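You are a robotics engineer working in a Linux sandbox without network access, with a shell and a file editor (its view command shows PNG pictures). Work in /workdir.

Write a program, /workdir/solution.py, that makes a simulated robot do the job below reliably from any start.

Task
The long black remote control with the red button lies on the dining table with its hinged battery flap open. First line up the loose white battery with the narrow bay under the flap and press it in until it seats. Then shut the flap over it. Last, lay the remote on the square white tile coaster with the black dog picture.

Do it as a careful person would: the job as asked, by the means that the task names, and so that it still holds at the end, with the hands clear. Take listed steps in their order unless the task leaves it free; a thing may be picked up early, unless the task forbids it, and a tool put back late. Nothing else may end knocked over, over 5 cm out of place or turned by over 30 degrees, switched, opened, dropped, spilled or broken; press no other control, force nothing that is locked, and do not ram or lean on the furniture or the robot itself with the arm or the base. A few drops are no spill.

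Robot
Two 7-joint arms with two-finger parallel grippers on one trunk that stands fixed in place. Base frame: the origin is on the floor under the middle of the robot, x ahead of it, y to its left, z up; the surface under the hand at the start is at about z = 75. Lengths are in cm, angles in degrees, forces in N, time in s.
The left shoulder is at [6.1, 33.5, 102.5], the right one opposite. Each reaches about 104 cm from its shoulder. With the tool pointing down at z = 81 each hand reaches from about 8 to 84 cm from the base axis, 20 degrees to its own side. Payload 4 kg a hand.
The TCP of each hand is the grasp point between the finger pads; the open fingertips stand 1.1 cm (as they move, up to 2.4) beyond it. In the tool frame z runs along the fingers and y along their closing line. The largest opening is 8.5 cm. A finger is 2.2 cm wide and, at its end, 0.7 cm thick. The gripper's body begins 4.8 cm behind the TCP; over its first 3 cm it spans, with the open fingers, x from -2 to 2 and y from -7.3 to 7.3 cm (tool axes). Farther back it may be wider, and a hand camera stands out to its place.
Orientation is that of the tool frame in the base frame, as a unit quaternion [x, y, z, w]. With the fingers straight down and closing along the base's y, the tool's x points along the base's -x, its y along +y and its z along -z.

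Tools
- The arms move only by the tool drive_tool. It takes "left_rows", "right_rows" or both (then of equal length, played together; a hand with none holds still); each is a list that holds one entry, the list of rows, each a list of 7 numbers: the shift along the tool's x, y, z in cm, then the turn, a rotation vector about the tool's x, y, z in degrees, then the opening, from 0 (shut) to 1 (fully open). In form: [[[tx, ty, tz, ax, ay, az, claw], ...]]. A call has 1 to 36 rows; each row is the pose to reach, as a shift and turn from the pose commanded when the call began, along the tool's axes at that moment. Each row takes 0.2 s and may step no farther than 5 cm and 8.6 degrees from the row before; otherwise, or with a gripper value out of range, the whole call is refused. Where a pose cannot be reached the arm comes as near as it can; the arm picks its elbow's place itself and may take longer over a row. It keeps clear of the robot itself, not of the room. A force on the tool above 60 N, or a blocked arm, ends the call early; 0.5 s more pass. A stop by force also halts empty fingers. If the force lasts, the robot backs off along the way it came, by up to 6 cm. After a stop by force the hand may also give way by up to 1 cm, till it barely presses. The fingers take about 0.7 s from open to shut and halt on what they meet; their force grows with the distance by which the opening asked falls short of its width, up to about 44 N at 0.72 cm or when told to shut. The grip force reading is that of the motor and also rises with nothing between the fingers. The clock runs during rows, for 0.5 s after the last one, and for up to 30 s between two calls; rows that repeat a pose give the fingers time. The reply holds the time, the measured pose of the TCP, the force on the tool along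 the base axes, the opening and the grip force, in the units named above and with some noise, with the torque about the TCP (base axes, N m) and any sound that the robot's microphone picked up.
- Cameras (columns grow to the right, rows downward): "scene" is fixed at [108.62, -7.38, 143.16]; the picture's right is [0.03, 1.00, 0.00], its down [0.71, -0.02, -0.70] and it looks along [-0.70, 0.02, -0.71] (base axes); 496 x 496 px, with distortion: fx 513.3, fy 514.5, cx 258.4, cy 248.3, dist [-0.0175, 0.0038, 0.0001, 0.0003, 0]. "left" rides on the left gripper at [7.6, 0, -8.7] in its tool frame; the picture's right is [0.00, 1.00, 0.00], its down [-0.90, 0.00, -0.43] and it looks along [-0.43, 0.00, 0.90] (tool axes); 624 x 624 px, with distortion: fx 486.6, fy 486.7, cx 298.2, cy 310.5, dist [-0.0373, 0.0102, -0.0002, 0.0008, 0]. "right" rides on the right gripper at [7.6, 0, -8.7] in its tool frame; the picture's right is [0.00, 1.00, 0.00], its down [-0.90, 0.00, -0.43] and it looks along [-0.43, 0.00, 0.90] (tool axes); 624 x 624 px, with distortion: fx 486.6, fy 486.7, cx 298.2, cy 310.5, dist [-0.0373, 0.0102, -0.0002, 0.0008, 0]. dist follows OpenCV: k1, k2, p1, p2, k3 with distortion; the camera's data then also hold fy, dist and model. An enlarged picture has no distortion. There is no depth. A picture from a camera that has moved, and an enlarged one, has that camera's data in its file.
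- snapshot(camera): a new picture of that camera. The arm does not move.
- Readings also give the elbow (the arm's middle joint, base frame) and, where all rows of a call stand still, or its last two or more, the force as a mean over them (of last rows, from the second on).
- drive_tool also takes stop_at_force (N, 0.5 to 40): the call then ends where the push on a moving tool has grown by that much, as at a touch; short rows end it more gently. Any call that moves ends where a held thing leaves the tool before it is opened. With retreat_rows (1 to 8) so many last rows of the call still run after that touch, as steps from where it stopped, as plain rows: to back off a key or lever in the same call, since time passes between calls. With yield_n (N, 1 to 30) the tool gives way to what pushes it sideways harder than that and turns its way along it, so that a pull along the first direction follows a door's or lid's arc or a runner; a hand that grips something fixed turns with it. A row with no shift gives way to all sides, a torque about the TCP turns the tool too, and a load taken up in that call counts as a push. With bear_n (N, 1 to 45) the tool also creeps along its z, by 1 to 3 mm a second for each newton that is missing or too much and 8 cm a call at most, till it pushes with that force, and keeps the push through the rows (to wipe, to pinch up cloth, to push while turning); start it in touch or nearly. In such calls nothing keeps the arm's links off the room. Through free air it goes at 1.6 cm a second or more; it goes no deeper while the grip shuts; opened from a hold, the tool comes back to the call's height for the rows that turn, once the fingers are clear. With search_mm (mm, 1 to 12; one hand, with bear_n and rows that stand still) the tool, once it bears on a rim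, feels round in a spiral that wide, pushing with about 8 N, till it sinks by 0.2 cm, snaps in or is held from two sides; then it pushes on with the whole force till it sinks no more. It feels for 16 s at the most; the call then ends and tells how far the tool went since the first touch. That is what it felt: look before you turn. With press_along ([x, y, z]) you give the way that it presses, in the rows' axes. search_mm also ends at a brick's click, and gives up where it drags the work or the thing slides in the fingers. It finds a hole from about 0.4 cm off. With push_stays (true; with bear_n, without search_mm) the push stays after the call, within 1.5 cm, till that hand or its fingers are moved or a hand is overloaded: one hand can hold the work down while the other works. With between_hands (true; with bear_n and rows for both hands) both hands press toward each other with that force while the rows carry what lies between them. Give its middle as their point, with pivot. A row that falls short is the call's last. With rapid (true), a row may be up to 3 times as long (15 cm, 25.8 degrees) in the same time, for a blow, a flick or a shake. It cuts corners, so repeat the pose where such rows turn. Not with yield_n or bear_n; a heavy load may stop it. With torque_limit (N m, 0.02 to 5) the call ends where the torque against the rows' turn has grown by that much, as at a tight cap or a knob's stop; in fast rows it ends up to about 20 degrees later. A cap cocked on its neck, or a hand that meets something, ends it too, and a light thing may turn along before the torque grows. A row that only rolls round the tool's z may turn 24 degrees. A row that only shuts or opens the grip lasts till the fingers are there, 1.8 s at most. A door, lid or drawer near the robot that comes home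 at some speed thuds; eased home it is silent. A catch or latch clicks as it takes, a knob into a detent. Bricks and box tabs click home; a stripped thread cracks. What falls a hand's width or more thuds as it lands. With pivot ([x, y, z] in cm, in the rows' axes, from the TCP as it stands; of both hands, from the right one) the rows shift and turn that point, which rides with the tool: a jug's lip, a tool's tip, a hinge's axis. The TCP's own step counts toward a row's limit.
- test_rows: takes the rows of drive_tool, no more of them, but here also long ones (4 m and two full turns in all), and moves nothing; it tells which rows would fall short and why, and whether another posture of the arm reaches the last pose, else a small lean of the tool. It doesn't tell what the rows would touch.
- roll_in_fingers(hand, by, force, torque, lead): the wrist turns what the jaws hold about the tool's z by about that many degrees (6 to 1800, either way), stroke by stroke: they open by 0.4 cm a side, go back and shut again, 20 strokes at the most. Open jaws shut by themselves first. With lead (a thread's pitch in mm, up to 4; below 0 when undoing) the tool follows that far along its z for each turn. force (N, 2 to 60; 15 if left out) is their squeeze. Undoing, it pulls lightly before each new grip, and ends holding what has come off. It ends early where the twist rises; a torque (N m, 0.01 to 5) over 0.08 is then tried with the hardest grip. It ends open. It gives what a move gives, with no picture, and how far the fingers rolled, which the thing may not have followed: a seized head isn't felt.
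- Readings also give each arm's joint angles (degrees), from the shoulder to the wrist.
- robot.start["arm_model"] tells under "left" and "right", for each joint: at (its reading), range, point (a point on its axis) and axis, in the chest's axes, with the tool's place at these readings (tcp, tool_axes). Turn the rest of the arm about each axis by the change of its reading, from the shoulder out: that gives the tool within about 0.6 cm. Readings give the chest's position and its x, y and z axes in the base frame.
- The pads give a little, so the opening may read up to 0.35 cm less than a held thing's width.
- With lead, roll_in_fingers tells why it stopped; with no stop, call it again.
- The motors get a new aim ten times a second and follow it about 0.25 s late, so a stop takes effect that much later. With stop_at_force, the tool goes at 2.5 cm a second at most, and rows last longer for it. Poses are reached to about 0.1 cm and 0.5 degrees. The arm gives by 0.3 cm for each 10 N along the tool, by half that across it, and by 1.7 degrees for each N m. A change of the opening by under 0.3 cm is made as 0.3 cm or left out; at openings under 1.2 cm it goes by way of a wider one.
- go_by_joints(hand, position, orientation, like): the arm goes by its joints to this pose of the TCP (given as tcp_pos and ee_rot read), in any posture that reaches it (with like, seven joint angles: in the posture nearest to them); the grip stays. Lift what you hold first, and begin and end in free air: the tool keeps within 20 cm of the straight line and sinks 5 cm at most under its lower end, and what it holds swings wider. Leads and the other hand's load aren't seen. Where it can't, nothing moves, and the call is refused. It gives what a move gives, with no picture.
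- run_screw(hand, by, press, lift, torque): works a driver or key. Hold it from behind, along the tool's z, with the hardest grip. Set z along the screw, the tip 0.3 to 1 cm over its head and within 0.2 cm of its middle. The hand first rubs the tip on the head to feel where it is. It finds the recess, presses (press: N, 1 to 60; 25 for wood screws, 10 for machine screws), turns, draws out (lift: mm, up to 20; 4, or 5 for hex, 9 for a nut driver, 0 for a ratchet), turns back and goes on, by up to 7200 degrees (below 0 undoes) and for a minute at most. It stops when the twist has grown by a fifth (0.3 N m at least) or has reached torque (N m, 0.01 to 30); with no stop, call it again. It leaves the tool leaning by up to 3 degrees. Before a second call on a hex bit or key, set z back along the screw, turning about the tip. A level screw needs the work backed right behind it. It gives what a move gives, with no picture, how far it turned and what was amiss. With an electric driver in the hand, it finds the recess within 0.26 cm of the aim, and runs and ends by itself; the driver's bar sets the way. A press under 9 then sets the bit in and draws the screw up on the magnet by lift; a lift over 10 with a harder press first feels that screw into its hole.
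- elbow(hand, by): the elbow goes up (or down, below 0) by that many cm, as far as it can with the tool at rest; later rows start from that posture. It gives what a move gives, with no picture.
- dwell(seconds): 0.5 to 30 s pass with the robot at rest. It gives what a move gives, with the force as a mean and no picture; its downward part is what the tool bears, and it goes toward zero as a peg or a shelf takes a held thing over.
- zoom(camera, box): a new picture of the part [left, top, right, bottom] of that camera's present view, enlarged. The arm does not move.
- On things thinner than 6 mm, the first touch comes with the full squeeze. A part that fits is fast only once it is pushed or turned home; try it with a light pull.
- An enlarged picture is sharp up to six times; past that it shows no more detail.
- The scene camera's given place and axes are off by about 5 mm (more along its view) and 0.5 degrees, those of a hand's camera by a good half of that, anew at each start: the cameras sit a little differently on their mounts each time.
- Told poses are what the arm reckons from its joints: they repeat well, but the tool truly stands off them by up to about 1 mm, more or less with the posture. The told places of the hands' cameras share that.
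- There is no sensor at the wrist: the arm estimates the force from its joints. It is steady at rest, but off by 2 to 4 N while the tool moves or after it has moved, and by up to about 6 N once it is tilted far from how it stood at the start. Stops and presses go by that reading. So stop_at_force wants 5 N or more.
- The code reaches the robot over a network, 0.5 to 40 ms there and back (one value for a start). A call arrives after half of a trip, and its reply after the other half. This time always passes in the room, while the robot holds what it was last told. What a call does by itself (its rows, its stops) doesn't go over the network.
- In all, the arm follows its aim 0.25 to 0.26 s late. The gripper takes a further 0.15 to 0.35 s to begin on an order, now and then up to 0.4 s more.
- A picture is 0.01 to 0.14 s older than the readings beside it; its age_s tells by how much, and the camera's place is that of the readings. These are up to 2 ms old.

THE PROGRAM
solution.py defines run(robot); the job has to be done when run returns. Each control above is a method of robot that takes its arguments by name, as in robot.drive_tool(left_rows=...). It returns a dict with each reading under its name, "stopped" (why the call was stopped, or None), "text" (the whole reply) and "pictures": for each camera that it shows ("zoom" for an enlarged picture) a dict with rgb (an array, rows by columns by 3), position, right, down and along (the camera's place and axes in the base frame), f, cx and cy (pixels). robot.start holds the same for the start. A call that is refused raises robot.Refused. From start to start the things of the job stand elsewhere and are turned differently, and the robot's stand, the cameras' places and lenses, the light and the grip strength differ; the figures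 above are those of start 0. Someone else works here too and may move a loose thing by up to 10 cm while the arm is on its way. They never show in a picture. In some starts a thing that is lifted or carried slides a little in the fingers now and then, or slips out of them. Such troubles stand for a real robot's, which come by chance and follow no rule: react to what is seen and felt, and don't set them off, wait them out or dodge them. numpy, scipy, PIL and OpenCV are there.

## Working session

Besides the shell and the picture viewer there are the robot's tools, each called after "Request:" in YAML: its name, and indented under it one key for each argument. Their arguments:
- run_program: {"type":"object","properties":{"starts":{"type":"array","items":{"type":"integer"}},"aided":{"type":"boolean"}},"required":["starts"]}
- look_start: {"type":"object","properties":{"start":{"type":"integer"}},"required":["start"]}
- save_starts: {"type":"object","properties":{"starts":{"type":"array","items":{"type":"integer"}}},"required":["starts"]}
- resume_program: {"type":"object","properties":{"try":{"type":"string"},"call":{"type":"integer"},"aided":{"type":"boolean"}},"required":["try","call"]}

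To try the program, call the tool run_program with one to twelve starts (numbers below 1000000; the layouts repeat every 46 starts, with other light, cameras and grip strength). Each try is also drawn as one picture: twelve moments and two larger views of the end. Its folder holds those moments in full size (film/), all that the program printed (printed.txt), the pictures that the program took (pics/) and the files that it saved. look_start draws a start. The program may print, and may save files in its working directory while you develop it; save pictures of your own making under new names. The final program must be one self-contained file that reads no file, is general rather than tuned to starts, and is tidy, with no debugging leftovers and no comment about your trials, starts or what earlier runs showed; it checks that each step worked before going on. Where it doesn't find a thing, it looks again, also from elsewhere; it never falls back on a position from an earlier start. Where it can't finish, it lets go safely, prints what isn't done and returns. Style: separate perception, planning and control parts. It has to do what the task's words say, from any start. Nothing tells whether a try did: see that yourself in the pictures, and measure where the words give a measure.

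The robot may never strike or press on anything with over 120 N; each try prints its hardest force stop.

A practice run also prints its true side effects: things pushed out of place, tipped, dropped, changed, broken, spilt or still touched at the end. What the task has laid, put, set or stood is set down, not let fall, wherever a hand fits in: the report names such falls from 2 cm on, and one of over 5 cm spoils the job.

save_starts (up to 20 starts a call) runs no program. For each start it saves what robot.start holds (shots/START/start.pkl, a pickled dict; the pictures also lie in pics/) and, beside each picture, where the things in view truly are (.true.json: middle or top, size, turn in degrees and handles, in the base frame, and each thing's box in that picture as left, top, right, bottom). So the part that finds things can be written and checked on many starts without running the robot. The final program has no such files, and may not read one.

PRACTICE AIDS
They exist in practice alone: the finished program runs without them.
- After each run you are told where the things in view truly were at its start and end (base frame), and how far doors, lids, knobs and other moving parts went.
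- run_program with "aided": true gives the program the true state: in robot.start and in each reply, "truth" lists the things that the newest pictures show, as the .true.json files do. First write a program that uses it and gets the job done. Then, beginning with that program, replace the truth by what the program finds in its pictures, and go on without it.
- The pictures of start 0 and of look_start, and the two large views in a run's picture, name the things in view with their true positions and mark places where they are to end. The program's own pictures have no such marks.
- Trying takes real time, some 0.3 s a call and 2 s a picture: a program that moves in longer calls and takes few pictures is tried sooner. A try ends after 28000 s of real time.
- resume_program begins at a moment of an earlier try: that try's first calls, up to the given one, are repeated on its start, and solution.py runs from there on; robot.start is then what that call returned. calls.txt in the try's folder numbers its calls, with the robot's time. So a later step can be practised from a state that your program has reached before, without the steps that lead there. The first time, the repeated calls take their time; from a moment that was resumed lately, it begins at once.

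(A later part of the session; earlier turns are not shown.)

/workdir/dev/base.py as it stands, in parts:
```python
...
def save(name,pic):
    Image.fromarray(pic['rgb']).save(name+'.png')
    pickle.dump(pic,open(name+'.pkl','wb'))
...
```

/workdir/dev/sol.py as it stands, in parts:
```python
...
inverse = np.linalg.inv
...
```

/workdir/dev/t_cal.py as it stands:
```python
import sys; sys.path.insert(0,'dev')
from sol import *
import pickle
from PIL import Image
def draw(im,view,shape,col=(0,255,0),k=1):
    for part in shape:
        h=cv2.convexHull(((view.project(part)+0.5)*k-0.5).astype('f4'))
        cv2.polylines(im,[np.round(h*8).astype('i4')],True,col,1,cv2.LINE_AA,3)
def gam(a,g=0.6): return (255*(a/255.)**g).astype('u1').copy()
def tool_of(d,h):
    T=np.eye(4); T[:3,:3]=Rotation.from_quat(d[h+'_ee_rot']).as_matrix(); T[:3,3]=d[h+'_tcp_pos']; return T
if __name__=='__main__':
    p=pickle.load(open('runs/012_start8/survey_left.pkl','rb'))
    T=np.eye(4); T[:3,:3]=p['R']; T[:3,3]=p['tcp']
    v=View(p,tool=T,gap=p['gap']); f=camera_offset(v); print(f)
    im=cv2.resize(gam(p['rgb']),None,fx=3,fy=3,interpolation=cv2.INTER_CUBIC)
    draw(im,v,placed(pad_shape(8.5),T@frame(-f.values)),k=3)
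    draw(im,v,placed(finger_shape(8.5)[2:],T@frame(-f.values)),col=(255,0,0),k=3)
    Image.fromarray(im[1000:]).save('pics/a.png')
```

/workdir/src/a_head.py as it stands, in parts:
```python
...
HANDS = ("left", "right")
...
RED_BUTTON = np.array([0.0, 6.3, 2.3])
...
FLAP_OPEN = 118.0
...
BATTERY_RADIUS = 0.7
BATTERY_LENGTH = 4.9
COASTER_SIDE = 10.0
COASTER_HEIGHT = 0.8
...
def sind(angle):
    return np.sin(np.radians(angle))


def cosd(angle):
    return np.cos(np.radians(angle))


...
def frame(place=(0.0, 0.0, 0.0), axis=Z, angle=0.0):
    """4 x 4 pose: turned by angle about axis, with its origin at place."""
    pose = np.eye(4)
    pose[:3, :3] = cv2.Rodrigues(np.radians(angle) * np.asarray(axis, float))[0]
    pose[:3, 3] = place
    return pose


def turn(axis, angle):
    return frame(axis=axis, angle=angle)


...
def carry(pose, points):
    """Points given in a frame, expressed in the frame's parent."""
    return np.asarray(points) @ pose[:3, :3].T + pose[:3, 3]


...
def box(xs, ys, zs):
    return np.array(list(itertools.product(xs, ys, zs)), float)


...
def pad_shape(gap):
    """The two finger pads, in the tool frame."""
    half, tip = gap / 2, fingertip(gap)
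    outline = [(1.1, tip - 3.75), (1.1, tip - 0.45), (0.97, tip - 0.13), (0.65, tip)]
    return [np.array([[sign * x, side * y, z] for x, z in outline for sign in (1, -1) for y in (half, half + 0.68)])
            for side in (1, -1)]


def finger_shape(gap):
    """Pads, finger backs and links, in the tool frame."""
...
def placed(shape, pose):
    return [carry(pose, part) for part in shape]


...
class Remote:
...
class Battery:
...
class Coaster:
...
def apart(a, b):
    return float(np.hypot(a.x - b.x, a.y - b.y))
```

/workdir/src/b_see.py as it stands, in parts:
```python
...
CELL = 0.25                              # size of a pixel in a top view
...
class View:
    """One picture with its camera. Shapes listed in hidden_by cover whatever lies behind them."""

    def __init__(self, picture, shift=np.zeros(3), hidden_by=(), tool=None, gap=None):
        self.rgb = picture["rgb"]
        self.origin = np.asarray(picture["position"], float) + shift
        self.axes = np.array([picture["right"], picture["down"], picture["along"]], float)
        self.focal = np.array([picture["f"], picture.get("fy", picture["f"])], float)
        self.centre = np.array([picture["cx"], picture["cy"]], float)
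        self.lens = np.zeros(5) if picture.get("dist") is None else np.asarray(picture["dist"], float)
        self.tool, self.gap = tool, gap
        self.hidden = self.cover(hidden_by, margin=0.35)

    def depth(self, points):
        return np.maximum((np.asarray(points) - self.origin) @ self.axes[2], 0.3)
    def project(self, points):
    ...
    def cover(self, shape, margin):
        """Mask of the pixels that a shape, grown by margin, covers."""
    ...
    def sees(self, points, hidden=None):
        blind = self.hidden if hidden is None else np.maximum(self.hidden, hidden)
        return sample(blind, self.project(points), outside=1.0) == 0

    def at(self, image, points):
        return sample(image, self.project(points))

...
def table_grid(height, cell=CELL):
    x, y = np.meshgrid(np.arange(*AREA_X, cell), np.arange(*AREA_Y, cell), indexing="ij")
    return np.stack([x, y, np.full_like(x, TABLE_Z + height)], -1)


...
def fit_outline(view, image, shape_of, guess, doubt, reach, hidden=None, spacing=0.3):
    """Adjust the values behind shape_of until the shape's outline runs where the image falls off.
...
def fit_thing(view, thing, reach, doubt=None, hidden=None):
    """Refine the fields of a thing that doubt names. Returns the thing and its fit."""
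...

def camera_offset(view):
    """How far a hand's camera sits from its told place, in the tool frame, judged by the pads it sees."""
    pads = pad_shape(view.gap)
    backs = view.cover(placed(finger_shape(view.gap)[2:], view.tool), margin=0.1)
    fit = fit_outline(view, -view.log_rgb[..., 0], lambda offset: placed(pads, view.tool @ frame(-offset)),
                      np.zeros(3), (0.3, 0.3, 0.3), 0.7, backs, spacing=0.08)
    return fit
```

```bash
cd /workdir; cat > dev/t_cal3.py <<'E'
import sys; sys.path.insert(0,'dev')
from t_cal import *
ims=[]
for s,h in [(2,'left'),(8,'left'),(29,'left'),(11,'left')]:
    d=pickle.load(open(f'shots/{s}/start.pkl','rb'))
    p=pickle.load(open(f'runs/012_start{s}/survey_{h}.pkl','rb'))
    T=np.eye(4); T[:3,:3]=p['R']; T[:3,3]=p['tcp']
    row=[]
    for q,TT in((d['pictures'][h],tool_of(d,h)),(p,T)):
        print(s,carry(inverse(TT),q['position']).round(3),(TT[:3,:3].T@q['along']).round(4),(TT[:3,:3].T@q['right']).round(4),q['f'],q['cx'],q['cy'],q['age_s'])
        row.append(gam(q['rgb'])[380:])
    ims.append(np.hstack(row+[np.dstack([row[0][...,0],row[1][...,0],row[1][...,0]])]))
Image.fromarray(np.vstack(ims)).save('pics/a.png')
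E
python3 dev/t_cal3.py
```

```text
2 [ 7.75   0.063 -8.58 ] [-4.306e-01 -1.000e-04  9.026e-01] [-0.0023  1.     -0.001 ] 486.6 298.2 310.5 0.038
2 [ 7.5   -0.073 -8.67 ] [-4.300e-01  5.000e-04  9.028e-01] [-0.0023  1.     -0.0016] 486.6 298.2 310.5 0.015
8 [ 7.613  0.085 -8.595] [-4.308e-01 -1.000e-04  9.025e-01] [1.1e-03 1.0e+00 8.0e-04] 486.6 298.2 310.5 0.116
8 [ 7.573 -0.106 -8.603] [-4.299e-01 -5.000e-04  9.028e-01] [0.0015 1.     0.0012] 486.6 298.2 310.5 0.109
29 [ 7.69  0.08 -8.59] [-0.4307  0.001   0.9025] [-0.0012  1.     -0.0016] 486.6 298.2 310.5 0.042
29 [ 7.523 -0.092 -8.667] [-0.4299 -0.002   0.903 ] [-0.0015  1.      0.0015] 486.6 298.2 310.5 0.025
11 [ 7.71 -0.06 -8.59] [-0.4302  0.001   0.9028] [-8.0e-04  1.0e+00 -1.6e-03] 486.6 298.2 310.5 0.135
11 [ 7.491  0.067 -8.655] [-4.305e-01 -5.000e-04  9.026e-01] [-1.5e-03  1.0e+00 -2.0e-04] 486.6 298.2 310.5 0.126
```

View /workdir/pics/a.png

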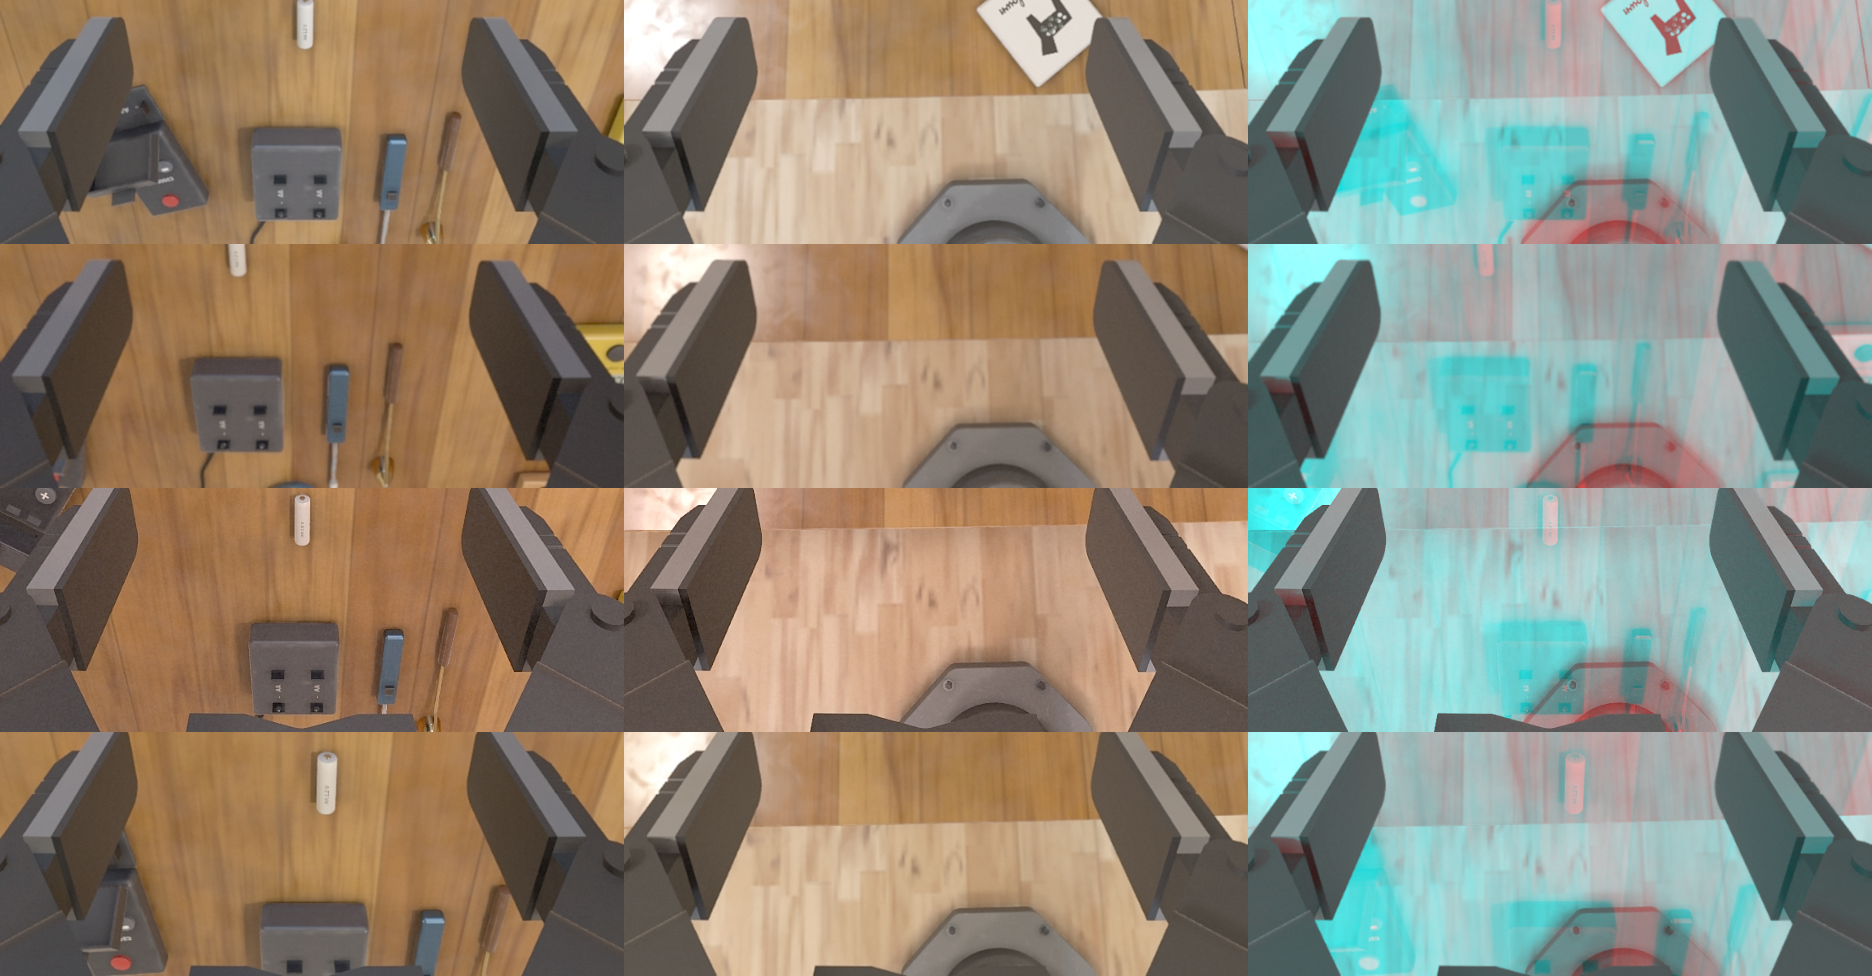

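```bash
cd /workdir; python3 - <<'E'
s=open('src/b_see.py').read()
s=s.replace('''    """One picture with its camera. Shapes listed in hidden_by cover whatever lies behind them."""

    def __init__(self, picture, shift=np.zeros(3), hidden_by=(), tool=None, gap=None):
        self.rgb = picture["rgb"]
        self.origin = np.asarray(picture["position"], float) + shift
''','''    """One picture with its camera. For a hand's camera: also the tool's pose, its opening and the mount."""

    def __init__(self, picture, tool=None, gap=None, mount=None):
        self.rgb = picture["rgb"]
        self.origin = np.asarray(picture["position"], float) if mount is None else carry(tool, mount)
''')
s=s.replace('''        self.hidden = self.cover(hidden_by, margin=0.35)
''','''        palm = box((-2.2, 2.2), (-3.8, 3.8), (-8.0, -4.8))
        self.hidden = self.cover([] if tool is None else placed(finger_shape(gap) + [palm], tool),
                                 margin=0.6 if mount is None else 0.08)
''')
a=s.index('def camera_offset')
s=s[:a]+'''def camera_mount(view):
    """Where a hand's camera truly sits in the tool frame, judged by the open pads; None if they are not clear."""
    view.hidden = view.cover(placed(finger_shape(view.gap)[2:], view.tool), margin=0.1)
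    light = cv2.GaussianBlur(view.rgb[..., 0].astype(np.float32), (0, 0), 0.9)
    fit = fit_outline(view, -2 * light / light.mean(), lambda off: placed(pad_shape(view.gap), view.tool @ frame(-off)),
                      np.zeros(3), (0.5, 0.5, 0.5), 0.8, spacing=0.08)
    return carry(inverse(view.tool), view.origin) + fit.values if fit.match > 0.6 else None


# ---- finding the three things ----------------------------------------------------------

def peaks(score, radius, count):
    """Indices of the highest local maxima of a map."""
    top = (score == ndimage.maximum_filter(score, size=2 * radius + 1)) & (score > 0)
    spots = np.argwhere(top)
    return spots[np.argsort(-score[top])[:count]]


def bright_rectangles(view, length, width, height, hidden, count):
    """Likely places (x, y, yaw) of a bright rectangle that lies at this height over the table."""
    grid = table_grid(height)
    white = cv2.GaussianBlur(view.at(view.whiteness, grid), (0, 0), 0.8)
    seen = cv2.erode(view.sees(grid, hidden).astype(np.float32), np.ones((3, 3)))
    rise = np.stack(np.gradient(white))
    rise *= seen / np.maximum(np.linalg.norm(rise, axis=0), 0.12)
    size = int(np.hypot(length, width) / 2 / CELL) + 2
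    yaws = np.arange(0, 90 if length == width else 180, 7.5)
    scores = []
    for yaw in yaws:
        kernel = np.zeros((2, 2 * size + 1, 2 * size + 1), np.float32)
        for side, (out, span) in enumerate([(length, width), (width, length)] * 2):
            normal, along = (np.array([cosd(a), sind(a)]) for a in (yaw + 90 * side, yaw + 90 * side + 90))
            for step in np.arange(-span / 2 + CELL / 2, span / 2, CELL):
                i, j = np.round((normal * out / 2 + along * step) / CELL).astype(int) + size
                kernel[:, i, j] -= normal * CELL / (2 * (length + width))
        scores.append(sum(cv2.filter2D(rise[k], -1, kernel[k], borderType=cv2.BORDER_CONSTANT) for k in (0, 1)))
    best = np.max(scores, axis=0)
    return [(*grid[i, j, :2], yaws[np.argmax([score[i, j] for score in scores])])
            for i, j in peaks(best - 0.2, 8, count)]


def patch(pose, xs, ys, z, count=9):
    """A grid of points on a level rectangle in a thing's frame."""
    return carry(pose, box(np.linspace(*xs, count), np.linspace(*ys, count), (z,)))


def looks_white(view, inside, around, hidden):
    """Are the points inside brighter in blue and less warm than those around them?"""
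    inside, around = inside[view.sees(inside, hidden)], around[view.sees(around, hidden)]
    if len(inside) < 10 or len(around) < 10:
        return False
    return (np.percentile(view.at(view.whiteness, inside), 60) > np.percentile(view.at(view.whiteness, around), 40) + 0.4
            and np.median(view.at(view.warmth, inside)) < 0.65)


def is_battery(view, battery, fit, hidden=None):
    inside = patch(battery.pose, (-2.0, 2.0), (-0.25, 0.25), 0.2)
    around = patch(battery.pose, (-4.0, 4.0), (-2.5, 2.5), -BATTERY_RADIUS)
    return fit.match > 0.7 and fit.seen > 0.55 and looks_white(view, inside, around, hidden)


def is_coaster(view, coaster, fit, hidden=None):
    inside = patch(coaster.pose, (-4.3, 4.3), (-4.3, 4.3), COASTER_HEIGHT, 15)
    if fit.match < 0.65 or fit.seen < 0.3 or not looks_white(view, inside, patch(coaster.pose, (-9, 9), (-9, 9), 0), hidden):
        return False
    middle = patch(coaster.pose, (-2.5, 2.5), (-2.5, 2.5), COASTER_HEIGHT, 15)
    seen = view.sees(middle, hidden)
    white = np.percentile(view.at(view.whiteness, inside[view.sees(inside, hidden)]), 70)
    return seen.mean() < 0.7 or np.mean(view.at(view.whiteness, middle[seen]) < white - 0.25) > 0.1


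def is_remote(view, remote, fit):
    return fit.match > 0.6 and fit.seen > 0.25


def battery_candidates(view, hidden):
    for x, y, yaw in bright_rectangles(view, BATTERY_LENGTH, 2 * BATTERY_RADIUS, BATTERY_RADIUS, hidden, 5):
        battery, fit = fit_thing(view, Battery(x, y, yaw), 0.6, hidden=hidden)
        if is_battery(view, battery, fit, hidden):
            yield battery, fit


def coaster_candidates(view, hidden):
    for x, y, yaw in bright_rectangles(view, COASTER_SIDE, COASTER_SIDE, COASTER_HEIGHT, hidden, 4):
        coaster, fit = fit_thing(view, Coaster(x, y, yaw), 1.0, hidden=hidden)
        if is_coaster(view, coaster, fit, hidden):
            yield coaster, fit


def remote_candidates(view, base=0.0):
    """Start from small red spots, find the way the black body runs from there, then fit its outline."""
    grid = table_grid(base + RED_BUTTON[2])
    red = view.at(view.redness, grid) * view.sees(grid)
    spots = cv2.GaussianBlur(red, (0, 0), 2.0) - cv2.GaussianBlur(red, (0, 0), 6.0)
    body = np.vstack([patch(np.eye(4), (-3, 3), (-3.3, 5.0), 2.0), patch(np.eye(4), (-3, 3), (-8.2, -4.5), 0.4, 5)])
    yaws = np.arange(0.0, 360.0, 5.0)
    for i, j in peaks(spots - 0.12, 8, 4):
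        guesses = [Remote(*(grid[i, j] - carry(turn(Z, yaw), RED_BUTTON))[:2], yaw, 0.0, base) for yaw in yaws]
        points = np.array([carry(guess.pose, body) for guess in guesses])
        black = np.where(view.sees(points), np.clip(view.at(view.blackness, points), -2.4, -1.7), -2.0).mean(axis=1)
        crests = np.flatnonzero(black == ndimage.maximum_filter1d(black, 9, mode="wrap"))
        for k, flap in itertools.product(crests[np.argsort(-black[crests])[:2]], (FLAP_OPEN, 60.0, 0.0)):
            remote, fit = fit_remote(view, replace(guesses[k], flap=flap), 1.2)
            if is_remote(view, remote, fit) and np.linalg.norm(carry(remote.pose, RED_BUTTON) - grid[i, j]) < 1.2:
                yield remote, fit


def fit_remote(view, remote, reach, hidden=None):
    return fit_thing(view, remote, reach, {"x": 2.0, "y": 2.0, "yaw": 20.0, "flap": 10.0}, hidden)


'''
open('src/b_see.py','w').write(s)
E
cat src/a_head.py src/b_see.py > dev/sol.py
cat > dev/util.py <<'E'
import sys; sys.path.insert(0,'dev')
from sol import *
import pickle, json, time, glob
from PIL import Image
def draw(im,view,shape,col=(0,255,0),k=1):
    for part in shape:
        h=cv2.convexHull(np.clip((view.project(part)+0.5)*k-0.5,-1e4,1e4).astype('f4'))
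        cv2.polylines(im,[np.round(h*8).astype('i4')],True,col,1,cv2.LINE_AA,3)
def gam(a,g=0.6): return (255*(a/255.)**g).astype('u1').copy()
def tool_of(d,h):
    T=np.eye(4); T[:3,:3]=Rotation.from_quat(d[h+'_ee_rot']).as_matrix(); T[:3,3]=d[h+'_tcp_pos']; return T
def tool_p(p):
    T=np.eye(4); T[:3,:3]=p['R']; T[:3,3]=p['tcp']; return T
def start(s): return pickle.load(open(f'shots/{s%46}/start.pkl','rb'))
def true_things(s):
    th={}
    for c in ['scene','left','right']:
        for t in json.load(open(f'shots/{s%46}/pics/000_{c}.true.json'))['things']: th[t['name']]=t
    r,b,c=th['remote control'],th['battery'],th['tile coaster']
    return Remote(*r['centre'][:2],r['yaw'],118.),Battery(*b['centre'][:2],b['yaw']),Coaster(*c['centre'][:2],c['yaw'])
def start_mount(s,h):
    d=start(s); return camera_mount(View(d['pictures'][h],tool_of(d,h),d[h+'_finger_gap']))
def start_views(s):
    d=start(s)
    return [View(d['pictures'][h],tool_of(d,h),8.5,start_mount(s,h)) for h in HANDS]+[View(d['pictures']['scene'])]
def survey_views(s):
    out=[]
    for h in HANDS:
        p=pickle.load(open(f'runs/012_start{s}/survey_{h}.pkl','rb'))
        out.append(View(p,tool_p(p),p['gap'],camera_mount(View(p,tool_p(p),p['gap']))))
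    return out+[View(pickle.load(open(f'runs/012_start{s}/survey_scene.pkl','rb')))]
SS=[2,3,5,8,9,11,12,17,22,25,27,29]
E
cat > dev/t_cal2.py <<'E'
from util import *
r={(s,h):start_mount(s,h) for s in range(46) for h in HANDS}
print([k for k,v in r.items() if v is None])
a=np.array([v for v in r.values() if v is not None]); print(a.mean(0).round(3),a.std(0).round(3))
for s in SS:
    print(s,[(carry(inverse(v.tool),v.origin)-r[s,h]).round(2) for h,v in zip(HANDS,survey_views(s))])
E
python3 dev/t_cal2.py
cat > dev/t_det.py <<'E'
from util import *
mode=sys.argv[1]
for s in (SS if mode=='survey' else range(46)):
    R,B,C=true_things(s); t0=time.time()
    for n,v in zip('LRS',survey_views(s) if mode=='survey' else start_views(s)):
        line=f'{s:2d}{n} '
        for T,c,m in((R,list(remote_candidates(v)),360),(B,list(battery_candidates(v,None)),180),(C,list(coaster_candidates(v,None)),90)):
            c.sort(key=lambda x:-x[1].quality)
            if not c: line+=f'| none vis={v.sees(np.vstack(T.shape)).mean():.1f}'.ljust(48 if T is R else 40); continue
            t,f=c[0]; bad=[round(g.quality,2) for u,g in c if apart(u,T)>2]
            line+=(f'| {t.x-T.x:5.2f} {t.y-T.y:5.2f} {(t.yaw-T.yaw+m/2)%m-m/2:5.1f} '+(f'f{t.flap:4.0f} ' if T is R else '')+f'm{f.match:.2f} s{f.seen:.2f} {bad if bad else ""}').ljust(48 if T is R else 40)
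        print(line)
print(time.time()-t0)
E
python3 dev/t_det.py survey
```

```text
[]
[ 7.625 -0.018 -8.603] [0.182 0.177 0.296]
2 [array([-0.03, -0.  ,  0.  ]), array([-0.01,  0.  ,  0.  ])]
3 [array([-0.01, -0.  , -0.01]), array([ 0.02, -0.01,  0.02])]
5 [array([-0.02, -0.03, -0.02]), array([-0.02, -0.  , -0.02])]
8 [array([-0.02,  0.  , -0.01]), array([ 0.02, -0.03,  0.01])]
9 [array([ 0.01, -0.02,  0.  ]), array([-0.  , -0.03, -0.01])]
11 [array([-0.01,  0.02, -0.  ]), array([-0.01,  0.04,  0.01])]
12 [array([-0.01, -0.02, -0.01]), array([ 0.01, -0.02,  0.02])]
17 [array([ 0.  ,  0.01, -0.  ]), array([0.01, 0.03, 0.01])]
22 [array([-0.01,  0.02,  0.  ]), array([-0.02, -0.02, -0.02])]
25 [array([-0.03,  0.01, -0.04]), array([-0.03, -0.01, -0.01])]
27 [array([-0.  , -0.04,  0.01]), array([-0.  , -0.04,  0.01])]
29 [array([-0.  ,  0.03, -0.01]), array([-0.37,  0.18,  0.38])]
 2L | -0.12  0.04  -0.1 f 117 m0.93 s1.00           | -0.00  0.10  -0.4 m1.00 s1.00         | -0.06  0.15  -0.5 m0.99 s0.85         
 2R | -0.10  0.09   0.4 f 121 m0.86 s1.00           |  2.96 -74.81 -15.8 m0.86 s1.00 [0.86] | -0.20  0.29  -0.1 m0.77 s0.69         
 2S |  0.25 -0.16  -0.1 f 116 m0.98 s1.00           |  0.23  0.09   0.1 m1.00 s1.00 [0.85, 0.75, 0.75]|  0.19  0.08  -0.8 m0.99 s1.00         
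 3L |  0.22 -0.23   0.7 f 119 m0.91 s1.00           |  0.17 -0.18   0.1 m1.00 s1.00         | none vis=0.0                          
 3R | -0.10  0.05   0.5 f 117 m0.91 s1.00           |  2.63 -74.14 -15.3 m0.82 s1.00 [0.82, 0.8]|  0.07 -0.12   0.5 m0.99 s0.84         
 3S | -0.45  0.36   0.2 f 115 m0.80 s1.00           | -0.91  0.71  -1.4 m1.00 s1.00 [0.77, 0.76]| -0.88  0.21  -0.2 m0.99 s1.00         
 5L |  0.01  0.10   0.8 f 118 m0.92 s1.00           | -0.09  0.02   0.8 m1.00 s1.00 [0.85]  |  0.06 -0.01   0.5 m0.97 s0.77         
 5R | -0.02 -0.10   0.3 f 116 m0.92 s1.00           |  8.88 -75.17  -8.5 m0.84 s1.00 [0.84, 0.83]| -0.01 -0.07   0.5 m0.99 s0.77         
 5S | -0.17 -0.31  -0.0 f 116 m0.85 s1.00           | -0.66  0.06  -1.4 m0.99 s1.00 [0.9, 0.74, 0.73]| -0.72 -0.09   0.2 m1.00 s1.00         
 8L | -0.13 -0.39   0.1 f 116 m0.87 s1.00           | -0.04 -0.27  -0.1 m1.00 s1.00         | -0.12 -0.48  -0.3 m0.99 s0.52         
 8R |  0.47 -0.28   0.6 f 118 m0.96 s1.00           | 14.81 -66.01  -2.9 m0.74 s1.00 [0.74, 0.74]|  0.24 -0.23  -0.8 m1.00 s1.00         
 8S | -0.17 -0.87   1.0 f 117 m0.96 s1.00           | -0.30 -0.99   0.4 m0.89 s1.00 [0.79]  | -0.29 -1.28  -0.3 m0.99 s1.00         
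 9L | none vis=0.9                                  |  0.01 -0.02   0.6 m1.00 s1.00         | none vis=0.0                          
 9R | -0.04  0.31   0.4 f 118 m0.97 s0.87           |  8.80 -74.83  -9.1 m0.84 s1.00 [0.84, 0.82]| -0.06  0.25   0.1 m0.90 s0.66         
 9S | -0.02  0.08  -0.1 f 115 m0.98 s1.00           |  0.09  0.42  -2.6 m0.96 s1.00 [0.9, 0.74, 0.72]| -0.55 -0.25  -0.8 m0.96 s1.00         
11L | -0.14  0.11  -0.4 f 117 m0.92 s1.00           | -0.04  0.06   0.0 m1.00 s1.00         | none vis=0.0                          
11R |  0.06  0.38   0.3 f 117 m0.95 s1.00           |  3.48 -73.64 -16.8 m0.82 s1.00 [0.82] |  0.07  0.26  -0.1 m1.00 s1.00         
11S | -0.28  0.73  -0.3 f 117 m0.89 s1.00           | -0.10  0.75  -0.2 m1.00 s1.00 [0.89, 0.85]| none vis=1.0                          
12L | -0.10 -0.13   0.1 f 118 m0.94 s0.65           | -0.26 -0.03   0.0 m1.00 s1.00         | none vis=0.0                          
12R | none vis=0.4                                  |  3.41 -75.22 -16.2 m0.84 s1.00 [0.84, 0.84, 0.77]|  0.10 -0.13  -0.0 m0.99 s0.75         
12S |  1.32  0.64   0.1 f 119 m0.82 s1.00           |  1.38  0.73  -0.4 m0.93 s1.00 [0.83, 0.78, 0.74]|  1.05  0.47  -0.3 m0.84 s1.00         
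17L |  0.25  0.39   0.2 f 117 m0.88 s1.00           |  0.09  0.29   0.7 m1.00 s1.00         |  0.17  0.24   0.9 m1.00 s0.78         
17R |  0.17 -0.09  -0.4 f 122 m0.92 s1.00           | -5.14 -14.09  -4.5 m0.74 s1.00 [0.74] |  0.09 -0.06   0.6 m0.99 s0.81         
17S |  0.00 -0.32  -0.2 f 118 m0.86 s1.00           | -0.31 -0.08  -0.9 m0.88 s1.00 [0.85, 0.75]| none vis=1.0                          
22L |  0.04  0.10  -0.1 f 117 m0.95 s1.00           |  0.12  0.09   0.1 m1.00 s1.00         | none vis=0.0                          
22R | -0.02  0.21  -0.1 f  60 m0.99 s0.66           | none vis=0.0                          | none vis=0.8                          
22S |  0.36  0.47  -0.5 f 119 m0.87 s1.00           |  0.47  0.49  -1.9 m1.00 s1.00 [0.76]  |  0.10  0.22  -0.4 m0.97 s1.00         
25L |  0.11  0.06   0.3 f 116 m0.95 s1.00           |  0.18  0.01   0.2 m1.00 s1.00         | none vis=0.0                          
25R | -0.12  0.21   0.4 f 118 m0.92 s1.00           | 11.43 -65.18  -2.3 m0.74 s1.00 [0.74] | -0.12  0.34  -0.0 m0.80 s0.62         
25S | -0.73 -0.69   1.5 f 122 m0.84 s1.00           | -0.87 -0.60   4.0 m0.94 s1.00         | -0.09 -0.90   1.2 m0.98 s1.00         
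27L | -0.22  0.32   0.6 f 116 m0.85 s1.00           | -0.24  0.28   0.5 m1.00 s1.00         | -0.22  0.28  -0.3 m0.99 s1.00         
27R |  0.10  0.06   0.0 f 120 m0.90 s1.00           | 12.05 -65.36  -0.4 m0.79 s1.00 [0.79, 0.78, 0.76, 0.74]|  0.04  0.08  -0.0 m0.97 s0.99         
27S |  0.77 -0.57   0.4 f 125 m0.72 s1.00           |  0.68 -0.47  -0.2 m0.98 s1.00 [0.94]  | none vis=1.0                          
29L |  0.02  0.12  -0.6 f 116 m0.91 s1.00           |  0.10  0.03   0.0 m1.00 s1.00         | none vis=0.0                          
29R | none vis=0.4                                  | -0.95 -71.75 -15.9 m0.74 s1.00 [0.74, 0.7]|  0.05 -0.06  -0.1 m0.98 s1.00         
29S | -0.70  0.01   0.6 f 117 m0.94 s1.00           | -1.04 -0.07   1.5 m1.00 s1.00 [0.92, 0.87]| -0.39  0.17   0.2 m0.73 s1.00         
2.5660290718078613
```

```bash
cd /workdir; ls runs/006_start21 runs/007_start21 runs/008_start21 runs/008_start21/pics | head -120; cat > dev/t_close.py <<'E'
from util import *
R,B,C=true_things(21); m=start_mount(21,'left'); print(m)
ims=[]
for i in range(9):
    p=pickle.load(open(f'runs/006_start21/v{i}.pkl','rb'))
    v=View(p,tool_p(p),p.get('gap',8.5),m)
    t,f=fit_remote(v,replace(R,x=R.x+0.5,y=R.y-0.4,yaw=R.yaw+3),1.2)
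    print(i,v.origin.round(1),f'{t.x-R.x:5.2f} {t.y-R.y:5.2f} {t.yaw-R.yaw:5.1f} f{t.flap:4.0f} m{f.match:.2f} s{f.seen:.2f}')
    im=gam(p['rgb']); draw(im,v,t.shape); im[v.hidden>0,2]=120; ims.append(im)
Image.fromarray(np.vstack([np.hstack(ims[i:i+3]) for i in (0,3,6)])).save('pics/a.png')
E
python3 dev/t_close.py
```

```text
runs/006_start21:
calls.txt
film
film.png
g_0.pkl
g_0.png
g_0_g.png
g_0_hand.pkl
g_0_hand.png
g_14.pkl
g_14.png
g_14_g.png
g_14_hand.pkl
g_14_hand.png
g_14_hand_g.png
g_72.pkl
g_72.png
g_72_g.png
g_72_hand.pkl
g_72_hand.png
g_open.pkl
g_open.png
g_open_g.png
g_open_hand.pkl
g_open_hand.png
g_side.pkl
g_side.png
g_side_g.png
pics
printed.txt
solution.py
v0.pkl
v0.png
v0_z.pkl
v0_z.png
v0_z_g.png
v1.pkl
v1.png
v1_z.pkl
v1_z.png
v1_z_g.png
v2.pkl
v2.png
v2_z.pkl
v2_z.png
v2_z_g.png
v3.pkl
v3.png
v3_z.pkl
v3_z.png
v3_z_g.png
v4.pkl
v4.png
v4_z.pkl
v4_z.png
v4_z_g.png
v5.pkl
v5.png
v5_z.pkl
v5_z.png
v5_z_g.png
v6.pkl
v6.png
v6_z.pkl
v6_z.png
v6_z_g.png
v7.pkl
v7.png
v7_z.pkl
v7_z.png
v7_z_g.png
v8.pkl
v8.png
v8_z.pkl
v8_z.png
v8_z_g.png

runs/007_start21:
after.pkl
after.png
after_z.pkl
after_z.png
bear10.pkl
bear10.png
bear20.pkl
bear20.png
bear30.pkl
bear30.png
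bear40.pkl
bear40.png
calls.txt
film
film.png
held0.pkl
held0.png
held1.pkl
held1.png
held2.pkl
held2.png
held3.pkl
held3.png
held4.pkl
held4.png
pics
pre.pkl
pre.png
printed.txt
sc1.pkl
sc1.png
solution.py

runs/008_start21:
after.pkl
after.png
after_z.pkl
after_z.png
bear10.pkl
bear10.png
bear15.pkl
bear15.png
[ 7.62090834  0.08860266 -8.55073359]
0 [52.2  0.2 97.5]  0.12 -0.01   0.1 f 118 m0.93 s0.95
1 [38.5  2.6 91.7]  0.20 -0.00   0.2 f 116 m0.88 s1.00
2 [ 50.2  19.6 102.9]  0.08 -0.06   0.1 f 117 m0.88 s1.00
3 [ 54.7  20.  103.2]  0.04 -0.10   0.1 f 117 m0.86 s1.00
4 [ 54.6  19.9 103.3]  0.04 -0.09   0.1 f 117 m0.78 s1.00
5 [ 54.5  19.9 103.3]  0.04 -0.10   0.1 f 117 m0.87 s1.00
6 [ 54.4  19.9 103.2]  0.02 -0.09   0.0 f 117 m0.86 s1.00
7 [ 62.1 -10.7  97.4]  0.05  0.09   0.2 f 119 m0.89 s1.00
8 [ 61.9 -14.8  95.9]  0.09  0.12   0.2 f 119 m0.87 s1.00
```

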